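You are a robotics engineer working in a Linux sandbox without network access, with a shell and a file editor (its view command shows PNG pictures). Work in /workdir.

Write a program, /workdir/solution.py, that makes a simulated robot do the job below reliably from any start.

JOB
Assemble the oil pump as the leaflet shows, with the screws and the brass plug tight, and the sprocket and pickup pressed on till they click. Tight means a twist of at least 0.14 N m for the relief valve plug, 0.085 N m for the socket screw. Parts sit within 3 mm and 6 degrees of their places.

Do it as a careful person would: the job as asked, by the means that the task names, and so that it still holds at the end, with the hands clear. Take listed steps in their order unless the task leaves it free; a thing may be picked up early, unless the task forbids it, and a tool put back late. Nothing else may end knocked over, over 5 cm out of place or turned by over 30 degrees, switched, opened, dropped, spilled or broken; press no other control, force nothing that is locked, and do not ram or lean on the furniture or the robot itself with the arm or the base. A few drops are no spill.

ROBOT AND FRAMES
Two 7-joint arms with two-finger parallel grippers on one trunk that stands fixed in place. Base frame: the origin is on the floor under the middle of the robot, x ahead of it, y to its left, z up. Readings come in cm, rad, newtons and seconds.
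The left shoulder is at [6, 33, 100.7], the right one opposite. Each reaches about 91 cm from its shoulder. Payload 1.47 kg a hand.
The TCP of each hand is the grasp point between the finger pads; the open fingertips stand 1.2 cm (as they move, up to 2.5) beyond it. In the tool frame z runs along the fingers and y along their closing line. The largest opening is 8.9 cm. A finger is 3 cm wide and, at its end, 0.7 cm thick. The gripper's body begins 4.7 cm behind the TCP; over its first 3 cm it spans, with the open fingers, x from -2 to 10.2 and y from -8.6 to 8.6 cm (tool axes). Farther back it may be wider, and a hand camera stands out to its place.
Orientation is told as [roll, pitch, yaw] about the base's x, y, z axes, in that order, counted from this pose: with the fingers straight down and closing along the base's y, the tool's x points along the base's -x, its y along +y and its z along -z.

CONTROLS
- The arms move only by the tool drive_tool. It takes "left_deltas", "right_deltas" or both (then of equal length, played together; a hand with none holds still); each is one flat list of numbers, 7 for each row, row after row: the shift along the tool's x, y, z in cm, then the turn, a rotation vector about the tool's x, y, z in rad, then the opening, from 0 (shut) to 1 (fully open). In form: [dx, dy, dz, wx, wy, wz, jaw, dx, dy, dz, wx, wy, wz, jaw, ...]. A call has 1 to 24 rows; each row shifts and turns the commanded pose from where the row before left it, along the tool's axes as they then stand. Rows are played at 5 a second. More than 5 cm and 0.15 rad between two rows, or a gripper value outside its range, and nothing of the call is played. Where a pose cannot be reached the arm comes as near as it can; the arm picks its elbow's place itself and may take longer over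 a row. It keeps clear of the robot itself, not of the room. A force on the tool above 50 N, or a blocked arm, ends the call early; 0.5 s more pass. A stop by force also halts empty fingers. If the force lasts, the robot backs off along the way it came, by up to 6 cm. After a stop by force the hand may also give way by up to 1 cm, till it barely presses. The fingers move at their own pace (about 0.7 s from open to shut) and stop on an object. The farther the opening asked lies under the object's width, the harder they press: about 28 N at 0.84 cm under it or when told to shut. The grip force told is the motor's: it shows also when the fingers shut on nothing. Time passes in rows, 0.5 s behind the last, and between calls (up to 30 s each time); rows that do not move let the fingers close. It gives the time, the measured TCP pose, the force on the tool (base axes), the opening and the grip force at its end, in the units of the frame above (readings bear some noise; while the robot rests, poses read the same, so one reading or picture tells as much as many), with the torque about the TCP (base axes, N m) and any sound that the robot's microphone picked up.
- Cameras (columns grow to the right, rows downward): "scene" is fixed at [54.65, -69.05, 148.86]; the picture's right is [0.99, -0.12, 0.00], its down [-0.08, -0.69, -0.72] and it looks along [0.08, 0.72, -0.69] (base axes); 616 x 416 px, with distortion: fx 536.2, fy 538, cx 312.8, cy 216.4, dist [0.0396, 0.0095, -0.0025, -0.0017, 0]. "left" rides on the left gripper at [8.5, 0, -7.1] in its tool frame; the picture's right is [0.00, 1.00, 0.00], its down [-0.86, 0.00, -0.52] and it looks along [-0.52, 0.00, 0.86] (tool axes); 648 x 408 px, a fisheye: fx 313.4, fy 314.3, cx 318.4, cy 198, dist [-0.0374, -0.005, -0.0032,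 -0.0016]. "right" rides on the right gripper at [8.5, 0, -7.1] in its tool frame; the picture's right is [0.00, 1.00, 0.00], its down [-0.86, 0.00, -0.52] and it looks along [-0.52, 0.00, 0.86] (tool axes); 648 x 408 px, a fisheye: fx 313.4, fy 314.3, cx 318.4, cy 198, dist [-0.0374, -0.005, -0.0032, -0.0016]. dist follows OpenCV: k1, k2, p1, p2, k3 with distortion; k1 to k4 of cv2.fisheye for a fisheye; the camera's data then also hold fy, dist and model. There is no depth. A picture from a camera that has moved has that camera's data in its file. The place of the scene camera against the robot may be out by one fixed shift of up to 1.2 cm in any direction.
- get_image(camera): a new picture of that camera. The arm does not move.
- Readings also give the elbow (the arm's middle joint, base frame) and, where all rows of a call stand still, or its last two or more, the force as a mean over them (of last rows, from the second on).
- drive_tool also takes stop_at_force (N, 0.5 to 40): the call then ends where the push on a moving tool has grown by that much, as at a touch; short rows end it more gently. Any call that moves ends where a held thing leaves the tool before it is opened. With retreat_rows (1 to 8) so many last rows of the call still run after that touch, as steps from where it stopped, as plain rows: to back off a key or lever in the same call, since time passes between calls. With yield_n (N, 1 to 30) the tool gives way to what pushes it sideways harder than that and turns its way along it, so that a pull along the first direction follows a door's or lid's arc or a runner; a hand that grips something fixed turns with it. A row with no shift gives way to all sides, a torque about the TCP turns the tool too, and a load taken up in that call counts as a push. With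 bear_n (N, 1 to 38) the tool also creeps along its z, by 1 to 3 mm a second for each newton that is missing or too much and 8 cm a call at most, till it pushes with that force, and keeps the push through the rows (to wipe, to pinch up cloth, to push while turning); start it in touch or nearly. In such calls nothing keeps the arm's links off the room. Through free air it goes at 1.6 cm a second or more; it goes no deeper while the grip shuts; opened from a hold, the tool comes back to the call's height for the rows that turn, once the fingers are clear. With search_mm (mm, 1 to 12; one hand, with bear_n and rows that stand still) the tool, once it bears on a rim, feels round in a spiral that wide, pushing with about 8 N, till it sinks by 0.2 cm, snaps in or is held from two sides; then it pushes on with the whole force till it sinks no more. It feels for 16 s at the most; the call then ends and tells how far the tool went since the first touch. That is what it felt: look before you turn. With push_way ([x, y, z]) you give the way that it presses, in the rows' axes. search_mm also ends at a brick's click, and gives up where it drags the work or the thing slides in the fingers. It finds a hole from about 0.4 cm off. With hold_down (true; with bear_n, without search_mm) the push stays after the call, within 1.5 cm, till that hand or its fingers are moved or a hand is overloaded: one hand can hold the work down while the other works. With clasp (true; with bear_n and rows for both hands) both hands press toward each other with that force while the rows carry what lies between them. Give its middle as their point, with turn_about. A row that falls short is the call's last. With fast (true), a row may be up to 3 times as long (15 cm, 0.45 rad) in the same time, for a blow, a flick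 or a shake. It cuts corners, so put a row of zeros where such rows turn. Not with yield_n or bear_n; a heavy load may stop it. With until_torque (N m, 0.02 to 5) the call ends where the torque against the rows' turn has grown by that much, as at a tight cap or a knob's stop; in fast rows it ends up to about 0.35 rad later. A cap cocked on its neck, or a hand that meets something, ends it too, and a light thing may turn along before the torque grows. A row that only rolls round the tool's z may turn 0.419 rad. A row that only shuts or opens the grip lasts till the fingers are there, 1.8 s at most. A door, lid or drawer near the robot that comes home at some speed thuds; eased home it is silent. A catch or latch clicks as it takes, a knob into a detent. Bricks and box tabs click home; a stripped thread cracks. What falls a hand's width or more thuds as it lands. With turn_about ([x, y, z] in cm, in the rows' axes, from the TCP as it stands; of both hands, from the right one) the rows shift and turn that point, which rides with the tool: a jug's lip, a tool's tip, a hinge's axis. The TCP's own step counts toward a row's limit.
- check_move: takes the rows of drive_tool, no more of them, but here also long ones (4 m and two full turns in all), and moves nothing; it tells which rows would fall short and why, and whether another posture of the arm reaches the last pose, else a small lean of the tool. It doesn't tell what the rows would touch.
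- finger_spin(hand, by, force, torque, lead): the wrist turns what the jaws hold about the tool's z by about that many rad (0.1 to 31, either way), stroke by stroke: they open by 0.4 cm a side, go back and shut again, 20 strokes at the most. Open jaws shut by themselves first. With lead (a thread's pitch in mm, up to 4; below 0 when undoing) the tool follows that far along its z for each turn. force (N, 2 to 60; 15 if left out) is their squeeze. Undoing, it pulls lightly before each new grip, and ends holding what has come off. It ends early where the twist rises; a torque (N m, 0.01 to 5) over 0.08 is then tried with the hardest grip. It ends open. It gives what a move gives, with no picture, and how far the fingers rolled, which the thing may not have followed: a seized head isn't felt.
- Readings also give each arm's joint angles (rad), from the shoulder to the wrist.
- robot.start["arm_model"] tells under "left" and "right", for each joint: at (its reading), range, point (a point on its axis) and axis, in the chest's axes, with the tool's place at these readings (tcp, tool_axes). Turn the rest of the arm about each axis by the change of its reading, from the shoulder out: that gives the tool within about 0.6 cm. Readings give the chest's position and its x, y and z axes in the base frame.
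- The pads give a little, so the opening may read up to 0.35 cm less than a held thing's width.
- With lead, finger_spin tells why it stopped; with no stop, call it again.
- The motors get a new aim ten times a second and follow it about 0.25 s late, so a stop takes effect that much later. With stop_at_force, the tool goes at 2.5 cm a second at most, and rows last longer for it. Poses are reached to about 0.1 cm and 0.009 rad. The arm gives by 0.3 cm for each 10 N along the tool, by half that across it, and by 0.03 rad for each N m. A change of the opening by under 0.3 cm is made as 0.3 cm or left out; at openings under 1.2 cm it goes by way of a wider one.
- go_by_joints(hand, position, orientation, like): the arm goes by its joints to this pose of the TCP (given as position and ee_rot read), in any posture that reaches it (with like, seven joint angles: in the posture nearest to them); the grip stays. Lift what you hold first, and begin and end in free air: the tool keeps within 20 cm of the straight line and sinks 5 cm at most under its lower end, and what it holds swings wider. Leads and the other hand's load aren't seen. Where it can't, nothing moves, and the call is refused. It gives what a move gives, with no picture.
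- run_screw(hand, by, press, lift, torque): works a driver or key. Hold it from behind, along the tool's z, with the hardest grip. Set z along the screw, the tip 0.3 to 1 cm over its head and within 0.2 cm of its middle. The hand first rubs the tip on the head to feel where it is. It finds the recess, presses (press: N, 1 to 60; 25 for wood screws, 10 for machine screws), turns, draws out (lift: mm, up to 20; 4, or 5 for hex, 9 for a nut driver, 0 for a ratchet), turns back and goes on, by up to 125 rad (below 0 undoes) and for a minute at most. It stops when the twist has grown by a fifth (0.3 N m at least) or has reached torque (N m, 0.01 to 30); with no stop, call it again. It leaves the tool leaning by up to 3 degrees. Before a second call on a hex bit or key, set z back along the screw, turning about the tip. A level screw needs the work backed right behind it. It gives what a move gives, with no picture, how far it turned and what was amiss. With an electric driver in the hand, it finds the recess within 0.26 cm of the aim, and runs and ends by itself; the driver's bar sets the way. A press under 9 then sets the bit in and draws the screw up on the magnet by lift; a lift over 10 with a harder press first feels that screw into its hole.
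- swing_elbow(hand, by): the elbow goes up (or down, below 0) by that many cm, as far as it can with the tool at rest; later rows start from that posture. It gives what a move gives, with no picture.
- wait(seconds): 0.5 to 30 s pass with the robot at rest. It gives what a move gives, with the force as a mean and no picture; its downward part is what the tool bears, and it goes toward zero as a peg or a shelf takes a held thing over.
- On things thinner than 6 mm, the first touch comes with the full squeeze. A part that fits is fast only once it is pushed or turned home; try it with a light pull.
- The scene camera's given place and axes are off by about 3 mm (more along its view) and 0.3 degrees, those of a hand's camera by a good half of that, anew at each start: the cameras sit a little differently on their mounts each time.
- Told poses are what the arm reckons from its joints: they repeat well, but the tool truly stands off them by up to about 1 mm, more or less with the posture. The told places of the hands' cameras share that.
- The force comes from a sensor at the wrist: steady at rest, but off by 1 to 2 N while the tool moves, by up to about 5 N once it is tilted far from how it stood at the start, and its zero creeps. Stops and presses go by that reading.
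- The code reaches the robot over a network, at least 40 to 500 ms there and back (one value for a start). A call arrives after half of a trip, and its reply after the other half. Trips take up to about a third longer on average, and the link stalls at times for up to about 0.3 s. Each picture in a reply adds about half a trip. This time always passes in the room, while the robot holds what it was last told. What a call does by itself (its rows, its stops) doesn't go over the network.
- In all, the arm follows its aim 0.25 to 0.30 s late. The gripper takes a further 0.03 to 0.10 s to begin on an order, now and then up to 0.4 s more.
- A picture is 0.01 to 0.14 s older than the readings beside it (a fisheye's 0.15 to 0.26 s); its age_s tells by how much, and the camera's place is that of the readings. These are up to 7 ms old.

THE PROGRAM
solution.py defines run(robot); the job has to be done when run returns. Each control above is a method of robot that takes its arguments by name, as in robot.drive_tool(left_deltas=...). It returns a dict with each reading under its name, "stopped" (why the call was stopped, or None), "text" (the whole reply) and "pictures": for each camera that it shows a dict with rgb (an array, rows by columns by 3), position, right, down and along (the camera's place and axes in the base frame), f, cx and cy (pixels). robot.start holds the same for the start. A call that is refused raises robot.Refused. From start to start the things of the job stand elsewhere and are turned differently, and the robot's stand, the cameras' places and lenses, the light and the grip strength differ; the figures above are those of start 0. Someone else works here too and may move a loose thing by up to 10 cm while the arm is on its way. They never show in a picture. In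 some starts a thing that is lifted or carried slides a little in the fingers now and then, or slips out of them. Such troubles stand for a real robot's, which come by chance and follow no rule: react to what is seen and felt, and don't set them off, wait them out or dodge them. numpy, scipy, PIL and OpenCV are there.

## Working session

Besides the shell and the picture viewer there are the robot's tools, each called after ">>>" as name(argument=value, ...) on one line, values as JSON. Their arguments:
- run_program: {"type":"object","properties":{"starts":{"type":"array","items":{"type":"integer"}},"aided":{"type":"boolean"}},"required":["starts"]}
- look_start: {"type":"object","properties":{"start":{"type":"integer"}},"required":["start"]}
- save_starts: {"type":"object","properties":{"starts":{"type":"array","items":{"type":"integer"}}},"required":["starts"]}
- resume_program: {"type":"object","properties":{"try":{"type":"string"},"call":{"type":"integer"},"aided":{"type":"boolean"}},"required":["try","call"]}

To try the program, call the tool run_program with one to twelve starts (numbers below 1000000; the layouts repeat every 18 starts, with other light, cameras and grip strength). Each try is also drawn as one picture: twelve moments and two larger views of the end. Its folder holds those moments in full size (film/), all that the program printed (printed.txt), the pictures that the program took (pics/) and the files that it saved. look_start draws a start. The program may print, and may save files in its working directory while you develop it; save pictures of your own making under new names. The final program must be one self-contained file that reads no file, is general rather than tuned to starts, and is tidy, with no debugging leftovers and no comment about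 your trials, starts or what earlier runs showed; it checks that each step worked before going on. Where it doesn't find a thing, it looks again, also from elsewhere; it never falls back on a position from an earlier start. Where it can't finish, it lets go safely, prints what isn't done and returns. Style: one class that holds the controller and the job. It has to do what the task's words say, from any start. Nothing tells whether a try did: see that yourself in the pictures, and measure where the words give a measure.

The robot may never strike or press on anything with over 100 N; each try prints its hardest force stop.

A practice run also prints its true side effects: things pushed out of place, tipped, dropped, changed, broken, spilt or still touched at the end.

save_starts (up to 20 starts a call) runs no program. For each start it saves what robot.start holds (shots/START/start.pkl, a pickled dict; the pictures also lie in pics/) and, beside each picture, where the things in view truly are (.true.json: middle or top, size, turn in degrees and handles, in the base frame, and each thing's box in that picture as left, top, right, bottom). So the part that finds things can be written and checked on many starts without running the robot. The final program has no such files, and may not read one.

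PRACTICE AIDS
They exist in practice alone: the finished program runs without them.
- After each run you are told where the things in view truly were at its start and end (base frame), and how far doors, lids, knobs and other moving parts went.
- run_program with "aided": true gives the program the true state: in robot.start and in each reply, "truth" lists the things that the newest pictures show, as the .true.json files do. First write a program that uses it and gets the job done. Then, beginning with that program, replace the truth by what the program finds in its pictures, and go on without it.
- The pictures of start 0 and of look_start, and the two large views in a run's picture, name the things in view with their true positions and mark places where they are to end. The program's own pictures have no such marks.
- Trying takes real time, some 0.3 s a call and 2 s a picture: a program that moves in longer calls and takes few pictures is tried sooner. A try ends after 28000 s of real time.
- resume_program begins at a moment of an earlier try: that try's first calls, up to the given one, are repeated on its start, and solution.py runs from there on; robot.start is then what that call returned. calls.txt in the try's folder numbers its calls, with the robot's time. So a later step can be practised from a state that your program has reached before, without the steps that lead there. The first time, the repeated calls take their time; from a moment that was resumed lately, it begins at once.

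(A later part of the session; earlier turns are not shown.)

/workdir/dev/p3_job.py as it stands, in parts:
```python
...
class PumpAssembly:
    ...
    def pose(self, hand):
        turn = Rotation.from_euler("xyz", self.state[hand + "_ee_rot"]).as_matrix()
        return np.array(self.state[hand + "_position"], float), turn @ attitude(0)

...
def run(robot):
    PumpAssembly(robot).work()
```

>>> run_program(starts=[106,107,108,111,112,113,114,115,119,120,121,122], aided=true)

```text
start 106: the program ran to its end; ended at 3316 s after 1780 calls; force stops 0; side effects: op key on the floor; picture: runs/035_start106/film.png
truly, at the start (base frame, cm): pump housing middle [73.9, -1.5, 76.7], turned -112.0 degrees; dowel pin middle [59.0, 23.0, 75.9], turned -90.0 degrees; dowel pin middle [59.0, 19.0, 75.9], turned -90.0 degrees; idler spindle middle [59.0, 14.5, 76.2], turned -90.0 degrees; idler gear middle [60.4, 4.2, 75.1], turned -65.0 degrees; drive gear middle [64.0, 14.5, 78.2], turned -90.0 degrees; relief plunger middle [64.0, 23.0, 75.6], turned -90.0 degrees; relief spring middle [64.0, 19.0, 75.8], turned -90.0 degrees; pump cover middle [74.0, 23.3, 75.3], turned -99.0 degrees; socket screw middle [58.9, -18.1, 75.8], turned -90.0 degrees; socket screw middle [58.9, -21.7, 75.8], turned -90.0 degrees; socket screw middle [58.9, -25.3, 75.8], turned -90.0 degrees; socket screw middle [58.9, -28.9, 75.8], turned -90.0 degrees; relief valve plug middle [63.9, -18.7, 75.8], turned -90.0 degrees; drive sprocket middle [61.0, -3.4, 74.8], turned -91.0 degrees; oil pickup middle [63.9, -23.9, 77.9], turned -90.0 degrees
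truly, at the end (base frame, cm): pump housing middle [60.0, -2.5, 76.7], turned -92.0 degrees; drive gear middle [60.1, 0.4, 77.9], turned -74.0 degrees; pump cover middle [60.0, -1.2, 78.7], turned -92.0 degrees; socket screw middle [62.4, -5.6, 77.7], turned -112.0 degrees; socket screw middle [57.7, 3.2, 77.7], turned -109.0 degrees; socket screw middle [62.7, 3.0, 77.7], turned -114.0 degrees; relief valve plug middle [59.8, -7.8, 79.7], turned -147.0 degrees; drive sprocket middle [65.7, -12.0, 74.8], turned -91.0 degrees; oil pickup middle [64.3, -23.6, 77.9], turned -91.0 degrees; pump leaflet middle [97.7, -4.3, 87.3], turned -75.0 degrees; yellow scrap tray middle [72.5, 45.5, 75.5], turned -90.0 degrees; pad pin middle [59.0, 60.7, 75.9], turned 0.0 degrees; pad pin middle [63.1, 60.7, 75.9], turned 180.0 degrees
FAIL ['put the key back: the key does not go into its place (1043)', 'put the key back: the key is not in its block (1366)', 'put the key back: the key is not in its block (1462)', 'put the key back: the key is not in its block (1568)', 'put the key back: the key is not in its block (1674)', 'put the key back: the key is not in its block (1780)']

start 107: the program ran to its end; ended at 4226 s after 2164 calls; force stops 0; side effects: none; picture: runs/035_start107/film.png
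truly, at the start (base frame, cm): pump housing middle [72.9, -2.2, 76.7], turned -116.0 degrees; dowel pin middle [59.0, 23.0, 75.9], turned -90.0 degrees; dowel pin middle [59.0, 19.0, 75.9], turned -90.0 degrees; idler spindle middle [59.0, 14.5, 76.2], turned -90.0 degrees; idler gear middle [70.8, 13.9, 75.1], turned -82.0 degrees; drive gear middle [64.0, 14.5, 78.2], turned -90.0 degrees; relief plunger middle [64.0, 23.0, 75.6], turned -90.0 degrees; relief spring middle [64.0, 19.0, 75.8], turned -90.0 degrees; pump cover middle [78.0, 24.1, 75.3], turned -52.0 degrees; socket screw middle [58.9, -18.1, 75.8], turned -90.0 degrees; socket screw middle [58.9, -21.7, 75.8], turned -90.0 degrees; socket screw middle [58.9, -25.3, 75.8], turned -90.0 degrees; relief valve plug middle [63.9, -18.7, 75.8], turned -90.0 degrees; drive sprocket middle [75.6, -17.9, 74.8], turned -83.0 degrees; oil pickup middle [63.9, -23.9, 77.9], turned -90.0 degrees; pad pin middle [59.0, 60.7, 75.9], turned 0.0 degrees
truly, at the end (base frame, cm): pump housing middle [60.0, -2.7, 76.7], turned -91.0 degrees; dowel pin middle [60.2, 3.1, 77.6], turned -92.0 degrees; dowel pin middle [60.0, -5.7, 77.6], turned -105.0 degrees; idler spindle middle [60.0, -3.0, 75.8], turned -93.0 degrees; idler gear middle [60.1, -3.0, 76.3], turned -20.0 degrees; drive gear middle [60.1, 0.3, 77.9], turned -74.0 degrees; pump cover middle [60.1, -1.3, 78.7], turned -91.0 degrees; socket screw middle [62.5, -5.7, 77.7], turned -111.0 degrees; socket screw middle [62.7, 2.9, 77.9], turned 2.0 degrees; socket screw middle [57.5, -5.6, 78.3], turned -91.0 degrees; relief valve plug middle [59.9, -7.9, 79.7], turned -140.0 degrees; drive sprocket middle [75.6, -17.9, 74.8], turned -83.0 degrees;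 oil pickup middle [63.9, -23.9, 77.9], turned -90.0 degrees; t-handle hex key middle [70.4, -27.3, 79.1], turned 91.0 degrees; pump leaflet middle [96.9, -13.8, 87.3], turned -110.0 degrees; yellow scrap tray middle [72.5, 45.5, 75.5], turned -90.0 degrees
FAIL ['fit the spring: the spring slipped out of the left hand (301)', 'set screw 1: the screw slipped out of the right hand (525)', 'tighten screw 3: the key does not go into its place (1511)', 'tighten screw 3: the right hand did not get hold of the key (2015)', 'tighten screw 3: the right hand met something on its way to the key (2053)', 'tighten screw 3: the right hand met something on its way to the key (2090)', 'tighten screw 3: the right hand met something on its way to the key (2127)', 'tighten screw 3: the right hand met something on its way to the key (2164)']

start 108: the program ran to its end; ended at 4869 s after 2544 calls; force stops 0; side effects: none; picture: runs/035_start108/film.png
truly, at the start (base frame, cm): pump housing middle [72.6, -1.0, 76.7], turned -119.0 degrees; dowel pin middle [59.0, 23.0, 75.9], turned -90.0 degrees; dowel pin middle [59.0, 19.0, 75.9], turned -90.0 degrees; idler spindle middle [59.0, 14.5, 76.2], turned -90.0 degrees; idler gear middle [72.1, 12.6, 75.1], turned -88.0 degrees; drive gear middle [64.0, 14.5, 78.2], turned -90.0 degrees; relief plunger middle [64.0, 23.0, 75.6], turned -90.0 degrees; relief spring middle [64.0, 19.0, 75.8], turned -90.0 degrees; pump cover middle [72.6, 22.9, 75.3], turned -86.0 degrees; socket screw middle [58.9, -18.1, 75.8], turned -90.0 degrees; socket screw middle [58.9, -21.7, 75.8], turned -90.0 degrees; socket screw middle [58.9, -25.3, 75.8], turned -90.0 degrees; socket screw middle [58.9, -28.9, 75.8], turned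 -90.0 degrees; relief valve plug middle [63.9, -18.7, 75.8], turned -90.0 degrees; drive sprocket middle [59.4, -1.8, 74.8], turned -130.0 degrees; oil pickup middle [63.9, -23.9, 77.9], turned -90.0 degrees
truly, at the end (base frame, cm): pump housing middle [58.9, -2.5, 76.7], turned -97.0 degrees; dowel pin middle [58.6, -5.5, 77.6], turned -89.0 degrees; drive gear middle [59.3, 0.4, 77.9], turned -78.0 degrees; pump cover middle [59.1, -1.2, 78.7], turned -97.0 degrees; socket screw middle [61.1, -5.7, 77.7], turned -114.0 degrees; socket screw middle [57.1, 3.4, 77.7], turned 112.0 degrees; socket screw middle [62.1, 2.8, 77.7], turned -105.0 degrees; socket screw middle [56.1, -5.1, 77.7], turned -116.0 degrees; relief valve plug middle [58.3, -7.7, 79.7], turned -150.0 degrees; drive sprocket middle [59.3, 0.4, 81.0], turned 89.0 degrees; oil pickup middle [56.8, -2.3, 80.8], turned -98.0 degrees; t-handle hex key middle [75.6, -26.8, 79.7], turned -90.0 degrees; yellow scrap tray middle [72.5, 45.5, 75.5], turned -90.0 degrees
ALL DONE ['fit the spindle: the spindle slipped out of the left hand (96)', 'set screw 2: the screw slipped out of the right hand (590)', 'set screw 2: the screw stands -0.6 cm off its seat (653)', "set screw 2: the right arm was stopped on its way: stopped in row 13 (right hand): the force on the tool changed by as much as was asked; the commanded pose now lies on the row's line, as far along as the tool got (742)", 'tighten screw 2: the screw does not get tight (1277)', 'tighten screw 3: the key does not go into its place (1874)', 'tighten screw 3: the key slipped out of the right hand (1944)', 'tighten screw 3: the key does not touch the bench (2049)', 'tighten screw 3: the right hand did not get hold of the key (2194)']

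start 111: the program ran to its end; ended at 1719 s after 978 calls; force stops 0; side effects: none; picture: runs/035_start111/film.png
truly, at the start (base frame, cm): pump housing middle [69.2, -1.1, 76.7], turned -57.0 degrees; dowel pin middle [59.0, 23.0, 75.9], turned -90.0 degrees; dowel pin middle [59.0, 19.0, 75.9], turned -90.0 degrees; idler spindle middle [59.0, 14.5, 76.2], turned -90.0 degrees; idler gear middle [73.4, 10.5, 75.1], turned -96.0 degrees; drive gear middle [64.0, 14.5, 78.2], turned -90.0 degrees; relief plunger middle [64.0, 23.0, 75.6], turned -90.0 degrees; relief spring middle [64.0, 19.0, 75.8], turned -90.0 degrees; pump cover middle [72.4, 21.1, 75.3], turned -84.0 degrees; socket screw middle [58.9, -18.1, 75.8], turned -90.0 degrees; socket screw middle [58.9, -21.7, 75.8], turned -90.0 degrees; socket screw middle [58.9, -25.3, 75.8], turned -90.0 degrees; socket screw middle [58.9, -28.9, 75.8], turned -90.0 degrees; relief valve plug middle [63.9, -18.7, 75.8], turned -90.0 degrees; drive sprocket middle [75.4, -16.2, 74.8], turned -91.0 degrees; oil pickup middle [63.9, -23.9, 77.9], turned -90.0 degrees
truly, at the end (base frame, cm): pump housing middle [59.4, -2.4, 76.7], turned -94.0 degrees; dowel pin middle [59.8, 3.3, 77.6], turned -106.0 degrees; dowel pin middle [59.2, -5.5, 77.6], turned -85.0 degrees; idler spindle middle [59.4, -2.7, 75.8], turned -93.0 degrees; idler gear middle [59.4, -2.7, 76.3], turned -91.0 degrees; drive gear middle [59.6, 0.5, 77.9], turned -76.0 degrees; pump cover middle [59.5, -1.1, 78.7], turned -94.0 degrees; socket screw middle [61.7, -5.5, 77.7], turned -106.0 degrees; socket screw middle [62.3, 3.0, 77.7], turned -114.0 degrees; socket screw middle [56.8, -5.2, 77.7], turned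 -127.0 degrees; relief valve plug middle [59.1, -7.7, 79.7], turned -146.0 degrees; drive sprocket middle [59.6, 0.5, 81.0], turned 152.0 degrees; oil pickup middle [57.3, -2.3, 80.8], turned -94.0 degrees; t-handle hex key middle [75.6, -26.3, 79.7], turned -91.0 degrees; yellow scrap tray middle [72.5, 45.5, 75.5], turned -90.0 degrees
ALL DONE []

start 112: the program ran to its end; ended at 3764 s after 2003 calls; force stops 0; side effects: op key on the floor; picture: runs/035_start112/film.png
truly, at the start (base frame, cm): pump housing middle [74.3, -2.7, 76.7], turned -114.0 degrees; dowel pin middle [59.0, 23.0, 75.9], turned -90.0 degrees; dowel pin middle [59.0, 19.0, 75.9], turned -90.0 degrees; idler spindle middle [59.0, 14.5, 76.2], turned -90.0 degrees; idler gear middle [64.7, 5.0, 75.1], turned -96.0 degrees; drive gear middle [64.0, 14.5, 78.2], turned -90.0 degrees; relief plunger middle [64.0, 22.9, 75.6], turned -84.0 degrees; relief spring middle [64.0, 19.0, 75.8], turned -90.0 degrees; pump cover middle [77.3, 24.7, 75.3], turned -75.0 degrees; socket screw middle [58.9, -18.1, 75.8], turned -90.0 degrees; socket screw middle [58.9, -21.7, 75.8], turned -90.0 degrees; socket screw middle [58.9, -25.3, 75.8], turned -90.0 degrees; socket screw middle [58.9, -28.9, 75.8], turned -90.0 degrees; relief valve plug middle [63.9, -18.7, 75.8], turned -90.0 degrees; drive sprocket middle [64.3, -3.2, 74.8], turned -121.0 degrees; oil pickup middle [63.9, -23.9, 77.9], turned -90.0 degrees
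truly, at the end (base frame, cm): pump housing middle [60.3, -0.3, 76.7], turned -89.0 degrees; dowel pin middle [60.2, 5.5, 77.6], turned -97.0 degrees; dowel pin middle [60.3, -3.3, 77.6], turned -79.0 degrees; drive gear middle [60.2, 2.7, 77.9], turned -76.0 degrees; pump cover middle [60.2, 1.1, 78.7], turned -89.0 degrees; socket screw middle [62.8, -3.2, 77.7], turned -103.0 degrees; socket screw middle [57.7, 5.3, 77.7], turned -104.0 degrees; socket screw middle [62.7, 5.4, 78.2], turned 20.0 degrees; socket screw middle [57.8, -3.3, 78.3], turned -67.0 degrees; relief valve plug middle [60.4, -5.5, 79.7], turned -145.0 degrees; drive sprocket middle [68.7, -13.0, 74.8], turned -120.0 degrees; oil pickup middle [63.9, -23.9, 77.9], turned -88.0 degrees; pump leaflet middle [101.6, 4.1, 87.3], turned -100.0 degrees; yellow scrap tray middle [72.5, 45.5, 75.5], turned -90.0 degrees; pad pin middle [59.0, 60.7, 75.9], turned 0.0 degrees; pad pin middle [63.1, 60.7, 75.9], turned 180.0 degrees
FAIL ['tighten screw 1: the screw does not get tight (938)', 'tighten screw 3: the key does not go into its place (1320)', 'tighten screw 3: the right hand did not get hold of the key (1610)', 'tighten screw 3: the right hand did not get hold of the key (1708)', 'tighten screw 3: the right hand did not get hold of the key (1807)', 'tighten screw 3: the right hand did not get hold of the key (1905)', 'tighten screw 3: the right hand did not get hold of the key (2003)']

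start 113: the program ran to its end; ended at 1300 s after 769 calls; force stops 0; side effects: none; picture: runs/035_start113/film.png
truly, at the start (base frame, cm): pump housing middle [73.8, -2.3, 76.7], turned -95.0 degrees; dowel pin middle [59.0, 23.0, 75.9], turned -90.0 degrees; dowel pin middle [59.0, 19.0, 75.9], turned -90.0 degrees; idler spindle middle [59.0, 14.5, 76.2], turned -90.0 degrees; idler gear middle [61.2, 3.8, 75.1], turned -72.0 degrees; drive gear middle [64.0, 14.5, 78.2], turned -90.0 degrees; relief plunger middle [64.0, 23.0, 75.6], turned -90.0 degrees; relief spring middle [64.0, 19.0, 75.8], turned -90.0 degrees; pump cover middle [75.7, 25.5, 75.3], turned -57.0 degrees; socket screw middle [58.9, -18.1, 75.8], turned -90.0 degrees; socket screw middle [58.9, -21.7, 75.8], turned -90.0 degrees; socket screw middle [58.9, -25.3, 75.8], turned -90.0 degrees; socket screw middle [58.9, -28.9, 75.8], turned -90.0 degrees; relief valve plug middle [63.9, -18.7, 75.8], turned -90.0 degrees; drive sprocket middle [79.5, -16.2, 74.8], turned -108.0 degrees; oil pickup middle [63.9, -23.9, 77.9], turned -90.0 degrees
truly, at the end (base frame, cm): pump housing middle [60.1, -2.9, 76.7], turned -91.0 degrees; dowel pin middle [59.0, 23.0, 75.9], turned -90.0 degrees; dowel pin middle [59.0, 19.0, 75.9], turned -90.0 degrees; idler spindle middle [60.0, -3.2, 75.8], turned -91.0 degrees; idler gear middle [60.1, -0.3, 77.0], turned -10.0 degrees; drive gear middle [64.0, 14.5, 78.2], turned -90.0 degrees; relief plunger middle [64.0, 23.0, 75.6], turned -90.0 degrees; relief spring middle [64.0, 19.0, 75.8], turned -90.0 degrees; pump cover middle [75.7, 25.5, 75.3], turned -57.0 degrees; socket screw middle [58.9, -18.1, 75.8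], turned -90.0 degrees; socket screw middle [58.9, -21.7, 75.8], turned -90.0 degrees; socket screw middle [58.9, -25.3, 75.8], turned -90.0 degrees; socket screw middle [58.9, -28.9, 75.8], turned -90.0 degrees; relief valve plug middle [63.9, -18.7, 75.8], turned -90.0 degrees; drive sprocket middle [79.5, -16.2, 74.8], turned -108.0 degrees; oil pickup middle [63.9, -23.9, 77.9], turned -90.0 degrees
FAIL ['fit the idler gear: the idler gear slipped out of the left hand (167)', 'fit the idler gear: the left hand did not get hold of the idler gear (278)', 'fit the idler gear: not to be seen: idler gear (403)', 'fit the idler gear: not to be seen: idler gear (525)', 'fit the idler gear: not to be seen: idler gear (647)', 'fit the idler gear: not to be seen: idler gear (769)']

start 114: the program ran to its end; ended at 2903 s after 1499 calls; force stops 0; side effects: op key on the floor; picture: runs/035_start114/film.png
truly, at the start (base frame, cm): pump housing middle [74.0, -4.7, 76.7], turned -86.0 degrees; dowel pin middle [59.0, 23.0, 75.9], turned -90.0 degrees; dowel pin middle [59.0, 19.0, 75.9], turned -90.0 degrees; idler spindle middle [59.0, 14.5, 76.2], turned -90.0 degrees; idler gear middle [65.0, 0.6, 75.1], turned -95.0 degrees; drive gear middle [64.0, 14.5, 78.2], turned -90.0 degrees; relief plunger middle [64.0, 23.0, 75.6], turned -90.0 degrees; relief spring middle [64.0, 19.0, 75.8], turned -90.0 degrees; pump cover middle [87.3, 19.1, 75.3], turned -57.0 degrees; socket screw middle [58.9, -18.1, 75.8], turned -90.0 degrees; socket screw middle [58.9, -21.7, 75.8], turned -90.0 degrees; socket screw middle [58.9, -25.3, 75.8], turned -90.0 degrees; socket screw middle [58.9, -28.9, 75.8], turned -90.0 degrees; relief valve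 plug middle [63.9, -18.7, 75.8], turned -90.0 degrees; drive sprocket middle [73.5, -17.6, 74.8], turned -97.0 degrees; oil pickup middle [63.9, -23.9, 77.9], turned -90.0 degrees
truly, at the end (base frame, cm): pump housing middle [60.0, -1.6, 76.7], turned -87.0 degrees; dowel pin middle [59.8, 4.2, 77.6], turned -94.0 degrees; drive gear middle [59.9, 1.4, 77.9], turned -70.0 degrees; pump cover middle [59.9, -0.2, 78.7], turned -87.0 degrees; socket screw middle [62.7, -4.4, 77.7], turned -121.0 degrees; socket screw middle [57.3, 4.0, 77.7], turned -106.0 degrees; socket screw middle [62.3, 4.2, 78.1], turned -44.0 degrees; socket screw middle [57.7, -4.6, 78.3], turned -88.0 degrees; relief valve plug middle [60.3, -6.8, 79.7], turned -137.0 degrees; drive sprocket middle [73.5, -17.6, 74.8], turned -97.0 degrees; oil pickup middle [63.9, -23.9, 77.9], turned -90.0 degrees; pump leaflet middle [99.2, -12.0, 87.3], turned -106.0 degrees; yellow scrap tray middle [72.5, 45.5, 75.5], turned -90.0 degrees
FAIL ['set up the housing: the idler gear slipped out of the left hand (27)', 'set screw 1: the screw slipped out of the right hand (547)', 'tighten screw 3: the key slipped out of the right hand (1013)', 'tighten screw 3: the right hand did not get hold of the key (1111)', 'tighten screw 3: the right hand did not get hold of the key (1208)', 'tighten screw 3: the right hand did not get hold of the key (1305)', 'tighten screw 3: the right hand did not get hold of the key (1402)', 'tighten screw 3: the right hand did not get hold of the key (1499)']

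start 115: the program ran to its end; ended at 2478 s after 1419 calls; force stops 0; side effects: none; picture: runs/035_start115/film.png
truly, at the start (base frame, cm): pump housing middle [71.3, -4.3, 76.7], turned -69.0 degrees; dowel pin middle [59.0, 23.0, 75.9], turned -90.0 degrees; dowel pin middle [59.0, 19.0, 75.9], turned -90.0 degrees; idler spindle middle [59.0, 14.5, 76.2], turned -90.0 degrees; idler gear middle [64.4, 7.8, 75.1], turned -120.0 degrees; drive gear middle [64.0, 14.5, 78.2], turned -90.0 degrees; relief plunger middle [64.0, 23.0, 75.6], turned -90.0 degrees; relief spring middle [64.0, 19.0, 75.8], turned -90.0 degrees; pump cover middle [81.2, 20.9, 75.3], turned -101.0 degrees; socket screw middle [58.9, -18.1, 75.8], turned -90.0 degrees; socket screw middle [58.9, -21.7, 75.8], turned -90.0 degrees; socket screw middle [58.9, -25.3, 75.8], turned -90.0 degrees; socket screw middle [58.9, -28.9, 75.8], turned -90.0 degrees; relief valve plug middle [63.9, -18.7, 75.8], turned -90.0 degrees; drive sprocket middle [60.6, -12.7, 74.8], turned -100.0 degrees; oil pickup middle [63.9, -23.9, 77.9], turned -90.0 degrees
truly, at the end (base frame, cm): pump housing middle [59.5, -2.1, 76.7], turned -87.0 degrees; dowel pin middle [59.3, 3.7, 77.6], turned -87.0 degrees; dowel pin middle [59.7, -5.1, 77.6], turned -77.0 degrees; idler spindle middle [59.5, -2.3, 75.8], turned -91.0 degrees; idler gear middle [59.5, -2.3, 76.3], turned 93.0 degrees; drive gear middle [59.4, 0.9, 77.9], turned -70.0 degrees; pump cover middle [59.5, -0.7, 78.7], turned -87.0 degrees; socket screw middle [62.2, -4.9, 77.7], turned -107.0 degrees; socket screw middle [56.8, 3.5, 77.7], turned -105.0 degrees; socket screw middle [61.8, 3.7, 77.7], turned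 -104.0 degrees; socket screw middle [57.2, -5.1, 77.7], turned -109.0 degrees; relief valve plug middle [59.8, -7.3, 79.7], turned -139.0 degrees; drive sprocket middle [59.4, 0.9, 81.0], turned 131.0 degrees; oil pickup middle [57.4, -2.2, 80.8], turned -87.0 degrees; t-handle hex key middle [75.4, -26.4, 79.7], turned -76.0 degrees; yellow scrap tray middle [72.5, 45.5, 75.5], turned -90.0 degrees
ALL DONE ['put the key back: the key does not go into its place (1025)']

start 119: the program ran to its end; ended at 1866 s after 937 calls; force stops 0; side effects: none; picture: runs/035_start119/film.png
truly, at the start (base frame, cm): pump housing middle [75.1, -3.3, 76.7], turned -89.0 degrees; dowel pin middle [59.0, 23.0, 75.9], turned -90.0 degrees; dowel pin middle [59.0, 19.0, 75.9], turned -90.0 degrees; idler spindle middle [59.0, 14.5, 76.2], turned -90.0 degrees; idler gear middle [60.6, 5.8, 75.1], turned -99.0 degrees; drive gear middle [64.0, 14.5, 78.2], turned -90.0 degrees; relief plunger middle [64.0, 23.0, 75.6], turned -90.0 degrees; relief spring middle [64.0, 19.0, 75.8], turned -90.0 degrees; pump cover middle [79.9, 24.9, 75.3], turned -89.0 degrees; socket screw middle [58.9, -18.1, 75.8], turned -90.0 degrees; socket screw middle [58.9, -21.7, 75.8], turned -90.0 degrees; socket screw middle [58.9, -25.3, 75.8], turned -90.0 degrees; socket screw middle [58.9, -28.9, 75.8], turned -90.0 degrees; relief valve plug middle [63.9, -18.7, 75.8], turned -90.0 degrees; drive sprocket middle [67.6, -10.3, 74.8], turned -106.0 degrees; oil pickup middle [63.9, -23.9, 77.9], turned -90.0 degrees
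truly, at the end (base frame, cm): pump housing middle [59.9, -2.2, 76.7], turned -91.0 degrees; dowel pin middle [59.9, 3.5, 77.6], turned -91.0 degrees; dowel pin middle [59.8, -5.3, 77.6], turned -91.0 degrees; idler spindle middle [59.8, -2.5, 75.8], turned -91.0 degrees; idler gear middle [59.8, -2.5, 76.3], turned -92.0 degrees; drive gear middle [59.9, 0.7, 77.9], turned -74.0 degrees; pump cover middle [59.9, -0.9, 78.7], turned -91.0 degrees; socket screw middle [62.3, -5.2, 77.7], turned -111.0 degrees; socket screw middle [62.4, 3.4, 77.7], turned -113.0 degrees; socket screw middle [57.3, -5.2, 77.7], turned -116.0 degrees; relief valve plug middle [59.8, -7.5, 79.7], turned -143.0 degrees; drive sprocket middle [59.9, 0.7, 81.0], turned 152.0 degrees; oil pickup middle [57.8, -2.2, 80.8], turned -91.0 degrees; t-handle hex key middle [75.5, -26.7, 79.7], turned 91.0 degrees; yellow scrap tray middle [72.5, 45.5, 75.5], turned -90.0 degrees; pad pin middle [58.9, 60.7, 75.9], turned 0.0 degrees
ALL DONE []

start 120: the program ran to its end; ended at 1696 s after 882 calls; force stops 0; side effects: none; picture: runs/035_start120/film.png
truly, at the start (base frame, cm): pump housing middle [74.4, -3.2, 76.7], turned -102.0 degrees; dowel pin middle [59.0, 23.0, 75.9], turned -90.0 degrees; dowel pin middle [59.0, 19.0, 75.9], turned -90.0 degrees; idler spindle middle [59.0, 14.5, 76.2], turned -90.0 degrees; idler gear middle [59.6, -3.0, 75.1], turned -117.0 degrees; drive gear middle [64.0, 14.5, 78.2], turned -90.0 degrees; relief plunger middle [64.0, 23.0, 75.6], turned -90.0 degrees; relief spring middle [64.0, 19.0, 75.8], turned -90.0 degrees; pump cover middle [74.5, 20.9, 75.3], turned -80.0 degrees; socket screw middle [58.9, -18.1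, 75.8], turned -90.0 degrees; socket screw middle [58.9, -21.7, 75.8], turned -90.0 degrees; socket screw middle [58.9, -25.3, 75.8], turned -90.0 degrees; socket screw middle [58.9, -28.9, 75.8], turned -90.0 degrees; relief valve plug middle [63.9, -18.7, 75.8], turned -90.0 degrees; drive sprocket middle [73.6, -16.1, 74.8], turned -90.0 degrees; oil pickup middle [63.9, -23.9, 77.9], turned -90.0 degrees
truly, at the end (base frame, cm): pump housing middle [60.2, -2.3, 76.7], turned -92.0 degrees; dowel pin middle [60.4, 3.4, 77.6], turned -87.0 degrees; dowel pin middle [60.1, -5.4, 77.6], turned -103.0 degrees; idler spindle middle [60.2, -2.6, 75.8], turned -92.0 degrees; idler gear middle [60.2, -2.6, 76.3], turned 52.0 degrees; drive gear middle [60.3, 0.6, 77.9], turned -74.0 degrees; pump cover middle [60.3, -1.0, 78.7], turned -92.0 degrees; socket screw middle [62.6, -5.4, 77.7], turned -112.0 degrees; socket screw middle [62.9, 3.2, 77.7], turned -108.0 degrees; socket screw middle [57.6, -5.2, 77.7], turned -113.0 degrees; relief valve plug middle [60.1, -7.6, 79.7], turned -143.0 degrees; drive sprocket middle [60.3, 0.6, 81.0], turned 150.0 degrees; oil pickup middle [58.1, -2.3, 80.8], turned -92.0 degrees; t-handle hex key middle [75.3, -26.3, 79.7], turned -90.0 degrees; yellow scrap tray middle [72.5, 45.5, 75.5], turned -90.0 degrees
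ALL DONE []

start 121: the program ran to its end; ended at 2526 s after 1391 calls; force stops 0; side effects: none; picture: runs/035_start121/film.png
truly, at the start (base frame, cm): pump housing middle [69.7, -4.3, 76.7], turned -114.0 degrees; dowel pin middle [59.0, 23.0, 75.9], turned -90.0 degrees; dowel pin middle [59.0, 19.0, 75.9], turned -90.0 degrees; idler spindle middle [59.0, 14.5, 76.2], turned -90.0 degrees; idler gear middle [71.7, 9.1, 75.1], turned -63.0 degrees; drive gear middle [64.0, 14.5, 78.2], turned -90.0 degrees; relief plunger middle [64.0, 23.0, 75.6], turned -90.0 degrees; relief spring middle [64.0, 19.0, 75.8], turned -90.0 degrees; pump cover middle [72.2, 22.5, 75.3], turned -76.0 degrees; socket screw middle [58.9, -18.1, 75.8], turned -90.0 degrees; socket screw middle [58.9, -21.7, 75.8], turned -90.0 degrees; socket screw middle [58.9, -25.3, 75.8], turned -90.0 degrees; socket screw middle [58.9, -28.9, 75.8], turned -90.0 degrees; relief valve plug middle [63.9, -18.7, 75.8], turned -90.0 degrees; drive sprocket middle [73.8, -16.7, 74.8], turned -117.0 degrees; oil pickup middle [63.9, -23.9, 77.9], turned -90.0 degrees
truly, at the end (base frame, cm): pump housing middle [59.2, -1.9, 76.7], turned -98.0 degrees; dowel pin middle [60.0, 3.8, 77.6], turned -98.0 degrees; dowel pin middle [58.7, -4.9, 77.6], turned -90.0 degrees; idler spindle middle [59.1, -2.2, 75.8], turned -92.0 degrees; idler gear middle [59.1, -2.2, 76.3], turned -61.0 degrees; drive gear middle [59.6, 1.0, 77.9], turned -81.0 degrees; pump cover middle [59.3, -0.6, 78.7], turned -98.0 degrees; socket screw middle [61.2, -5.2, 77.7], turned -116.0 degrees; socket screw middle [62.5, 3.3, 77.7], turned -116.0 degrees; socket screw middle [56.3, -4.5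, 77.7], turned -113.0 degrees; relief valve plug middle [58.4, -7.1, 79.7], turned -136.0 degrees; drive sprocket middle [59.6, 1.0, 81.0], turned 121.0 degrees; oil pickup middle [57.1, -1.7, 80.8], turned -98.0 degrees; t-handle hex key middle [75.3, -26.4, 79.7], turned -80.0 degrees; yellow scrap tray middle [72.5, 45.5, 75.5], turned -90.0 degrees
ALL DONE ['put the key back: the key does not go into its place (1006)']

start 122: the program ran to its end; ended at 2461 s after 1376 calls; force stops 0; side effects: op key is still touched; picture: runs/035_start122/film.png
truly, at the start (base frame, cm): pump housing middle [72.6, -0.8, 76.7], turned -106.0 degrees; dowel pin middle [59.0, 23.0, 75.9], turned -90.0 degrees; dowel pin middle [59.0, 19.0, 75.9], turned -90.0 degrees; idler spindle middle [59.0, 14.5, 76.2], turned -90.0 degrees; idler gear middle [75.5, 13.2, 75.1], turned -58.0 degrees; drive gear middle [64.0, 14.5, 78.2], turned -90.0 degrees; relief plunger middle [64.0, 23.0, 75.6], turned -90.0 degrees; relief spring middle [64.0, 19.0, 75.8], turned -90.0 degrees; pump cover middle [74.9, 25.4, 75.3], turned -108.0 degrees; socket screw middle [58.9, -18.1, 75.8], turned -90.0 degrees; socket screw middle [58.9, -21.7, 75.8], turned -90.0 degrees; socket screw middle [58.9, -25.3, 75.8], turned -90.0 degrees; socket screw middle [58.9, -28.9, 75.8], turned -90.0 degrees; relief valve plug middle [63.9, -18.7, 75.8], turned -90.0 degrees; drive sprocket middle [69.6, -14.6, 74.8], turned -77.0 degrees; oil pickup middle [63.9, -23.9, 77.9], turned -90.0 degrees
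truly, at the end (base frame, cm): pump housing middle [59.3, -2.1, 76.7], turned -99.0 degrees; dowel pin middle [60.2, 3.6, 77.6], turned -99.0 degrees; dowel pin middle [58.8, -5.1, 77.6], turned -91.0 degrees; idler spindle middle [59.3, -2.4, 75.8], turned -100.0 degrees; idler gear middle [59.2, -2.4, 76.3], turned -63.0 degrees; drive gear middle [59.8, 0.8, 77.9], turned -82.0 degrees; pump cover middle [59.5, -0.8, 78.7], turned -99.0 degrees; socket screw middle [61.3, -5.4, 77.7], turned -118.0 degrees; socket screw middle [57.7, 3.8, 77.7], turned -115.0 degrees; socket screw middle [62.6, 3.0, 77.7], turned -116.0 degrees; socket screw middle [56.4, -4.7, 77.7], turned 31.0 degrees; relief valve plug middle [58.5, -7.3, 79.7], turned -152.0 degrees; drive sprocket middle [69.6, -14.6, 74.8], turned -77.0 degrees; oil pickup middle [63.9, -23.9, 77.9], turned -90.0 degrees; t-handle hex key middle [58.5, -7.1, 104.8], turned -154.0 degrees; yellow scrap tray middle [72.5, 45.5, 75.5], turned -90.0 degrees
FAIL ['tighten screw 4: the right arm fell short of its aim (1217)', 'tighten screw 4: there is no room to put the key down (1280)', 'tighten screw 4: there is no room to put the key down (1353)', 'tighten screw 4: the right arm fell short of its aim (1361)', 'tighten screw 4: the right arm fell short of its aim (1369)', 'tighten screw 4: the right arm fell short of its aim (1376)']
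```

```bash
cd /workdir/dev; cat > kl.sh <<'E'
#!/bin/bash
# kl.sh run from-step max skip : compact log from a step on
grep -v "match\[\|MOVED\|touch $\|== mark\|   plan right\|   plan left" /workdir/runs/$1*/log.txt | sed 's/  */ /g; s/the commanded pose.*//; s/\[(.run.*//; s/np.float64//g' | awk -v n="## $2" 'index($0,n)==1{on=1} on' | sed -E 's/^ stroke \[ ?(-?[0-9.]+) +(-?[0-9.]+) +(-?[0-9.]+) ?\] \[[^]]*\]/@\3/; s/^ true\[([0-9]+) [0-9]+s\] [a-z ]+(\[[^]]*\]) tilt ([0-9]+).*/@T\1\2t\3/; s/^ gauge \[.* (-?[0-9.]+) ?\]/@g\1/; s/^ inspect (\[[^]]*\]).*/@i\1/; s/^ press [0-9]+ [0-9.]+ ([-0-9.]+) -> ([-0-9.]+).*/@p\2/; s/^ \[[0-9]+ [0-9]+s\].*torque grew.*/@STOP/' | awk '/^@/{printf " %s", substr($0,2); f=1; next} {if(f)print ""; f=0; print}' | cut -c1-${W:-600} | tail -n +${4:-1} | head -${3:-40}
E
chmod +x kl.sh; ./kl.sh 035_start106 "tighten screw 4" 22; echo; ./kl.sh 035_start115 "put the key" 16; echo;  ./kl.sh 035_start121 "put the key" 12
```

```text
## tighten screw 4
 g-0.06 i[-0.02 -0.05 9.65] 5.09 5.04 5.01 4.95 5.17 4.9 4.93 4.79 4.79 4.72 4.74 4.64 4.67 4.58 4.57 4.52 4.55 STOP 4.44
-0.06 -0.01 -0.01 0.01 0.08 0.10 0.10 0.14 0.15 twist True 10 z 4.44
## put the key back
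 g0.07 i[-0.04 -0.15 9.72] p3.59 p3.58 p3.59 p3.61 p3.61 g0.07 p3.52 p3.58 p3.51 p3.53 p3.56 p3.53 p3.51 p3.99 p3.56 p4.02 p4.02 p3.52 p4.00 p3.51 p3.99 p4.01 p3.53 p4.02 p4.01 p3.51
!! put the key back: the key does not go into its place (1043) 
 g-0. i[ 0.11 -0.07 9.79] p3.96 p3.90 p3.93 p3.87 p4.04 g0.09 p3.73 p3.70 p3.78 p3.69 p3.80 p3.76 p3.76 p3.84 p4.02 p3.88 p3.81 p4.10 p3.84 p4.10 p3.79 p4.15 p3.98 p3.88 p4.06 p3.83
 laid [ 52.7 -14. 77.04] pitch 72
 [1275 2289s] drive_tool {'heard': 'thud, thud, thud, thud'}
 posture right [ 0.53 0.41 -0.63 1.61 -2.89 -1.21 2.99]
 round[1286] key [ 52.7 -14. 75. ] 0.00
 round[1296] key [ 57. -21. 75.] 0.00
 round[1306] key [57. 0. 75.] 0.00
 round[1316] key [ 71. -21. 75.] 0.41 [64.59 -6. 78.9 ] tilt 107 TRUE None
 round[1326] key [64.59 -6. 78.9 ] 0.00
 round[1336] key [71. 0. 75.] 0.00
 round[1346] key [57. 20. 75.] 0.00
 round[1356] key [71. 20. 75.] 0.00
 excess -0.42
!! put the key back: the key is not in its block (1366) 
 round[1392] key [ 52.7 -14. 75. ] 0.00
 round[1402] key [ 57. -21. 75.] 0.00

## put the key back
 g-0.04 i[-0.02 -0.04 9.54] p3.39 p3.37 p3.42 p3.38 p3.38 g0.06 p3.32 p3.35 p3.33 p3.30 p3.33 p3.90 p3.32 p3.34 p3.93 p3.34 p3.35 p3.97 p3.33 p3.89 p3.97 p3.33 p3.96 p3.99 p3.91 p3.99
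!! put the key back: the key does not go into its place (1025) 
 g0.03 i[-0.06 0.01 9.62] p3.64 p3.61 p3.59 p3.58 p3.54 g-0.01 p3.59 p3.66 p3.59 p3.59 p3.63 p3.59 p3.59 p3.53 p3.59 p3.45 p3.56 p3.93 p3.49 p3.57 p3.42 p3.49 p3.93 p3.92 p3.58 p3.93
 laid [52.7 -8. 76.53] pitch 72
 posture right [-2.13 0.24 2.25 2.22 -0.21 1.09 0.24]
 round[1293] key [52.7 -8. 75. ] 0.37 [47.76 -8.62 76.71] tilt 74 TRUE None
 round[1303] key [47.76 -8.62 76.71] 0.70 [49.01 -8.26 77.41] tilt 69 TRUE None
 plan_pick right aside 0.5 pitch 45 [0. 0. 1.8] open 2.5 True 3s
 posture right [-0.43 0.14 0.89 2.46 1.84 0.32 -2.35]
 grip right key 1.6 [-1.33 -1.24 -0.49] [ 4.02 0.06 10.57]
 g-0.12 i[ 3.89 0.1 10.48]
 inserted key block 3.47 of 3.45 calls 4 [-0.01 -0.06]
 excess -0.11
## press on the sprocket
 grip right sprocket 2.13 [-2.11 -0.21 0.16] [0.05 0. 3.15]

## put the key back
 g-0.04 i[0.02 0.05 9.76] p3.11 p3.15 p3.13 p3.14 p3.12 g0.01 p3.17 p3.15 p3.16 p3.16 p3.17 p3.93 p3.17 p3.16 p3.17 p3.16 p3.13 p4.01 p4.02 p3.99 p4.02 p3.19 p4.03 p4.02 p3.95 p4.01
!! put the key back: the key does not go into its place (1006) 
 g-0.02 i[-0.18 -0.05 9.76] p3.61 p3.60 p3.57 p3.59 p3.58 g0.07 p3.50 p3.50 p3.50 p3.51 p3.50 p3.55 p3.50 p3.47 p3.51 p3.99 p3.50 p3.51 p3.98 p3.51 p3.46 p3.96 p3.52 p4.01 p4.00 p3.49
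 posture right [-0.48 0.48 0.41 2.45 1.75 1.02 -2.92]
 laid [ 52.7 -14. 76.5] pitch 72
 round[1268] key [ 52.7 -14. 75. ] 0.52 [ 49.03 -15.15 77.4 ] tilt 69 TRUE None
 round[1278] key [ 49.03 -15.15 77.4 ] 0.75 [ 49.6 -15.3 77.44] tilt 69 TRUE None
 plan_pick right aside 0.8 pitch 45 [0. 0. 1.8] open 2.5 True 3s
 posture right [-0.23 0.08 0.39 2.49 1.44 0.62 -2.26]
 grip right key 1.6 [ 0.38 0.63 -0.29] [ 3.9 0.02 10.6 ]
 g-0.22 i[ 3.66 0.05 10.45]
```

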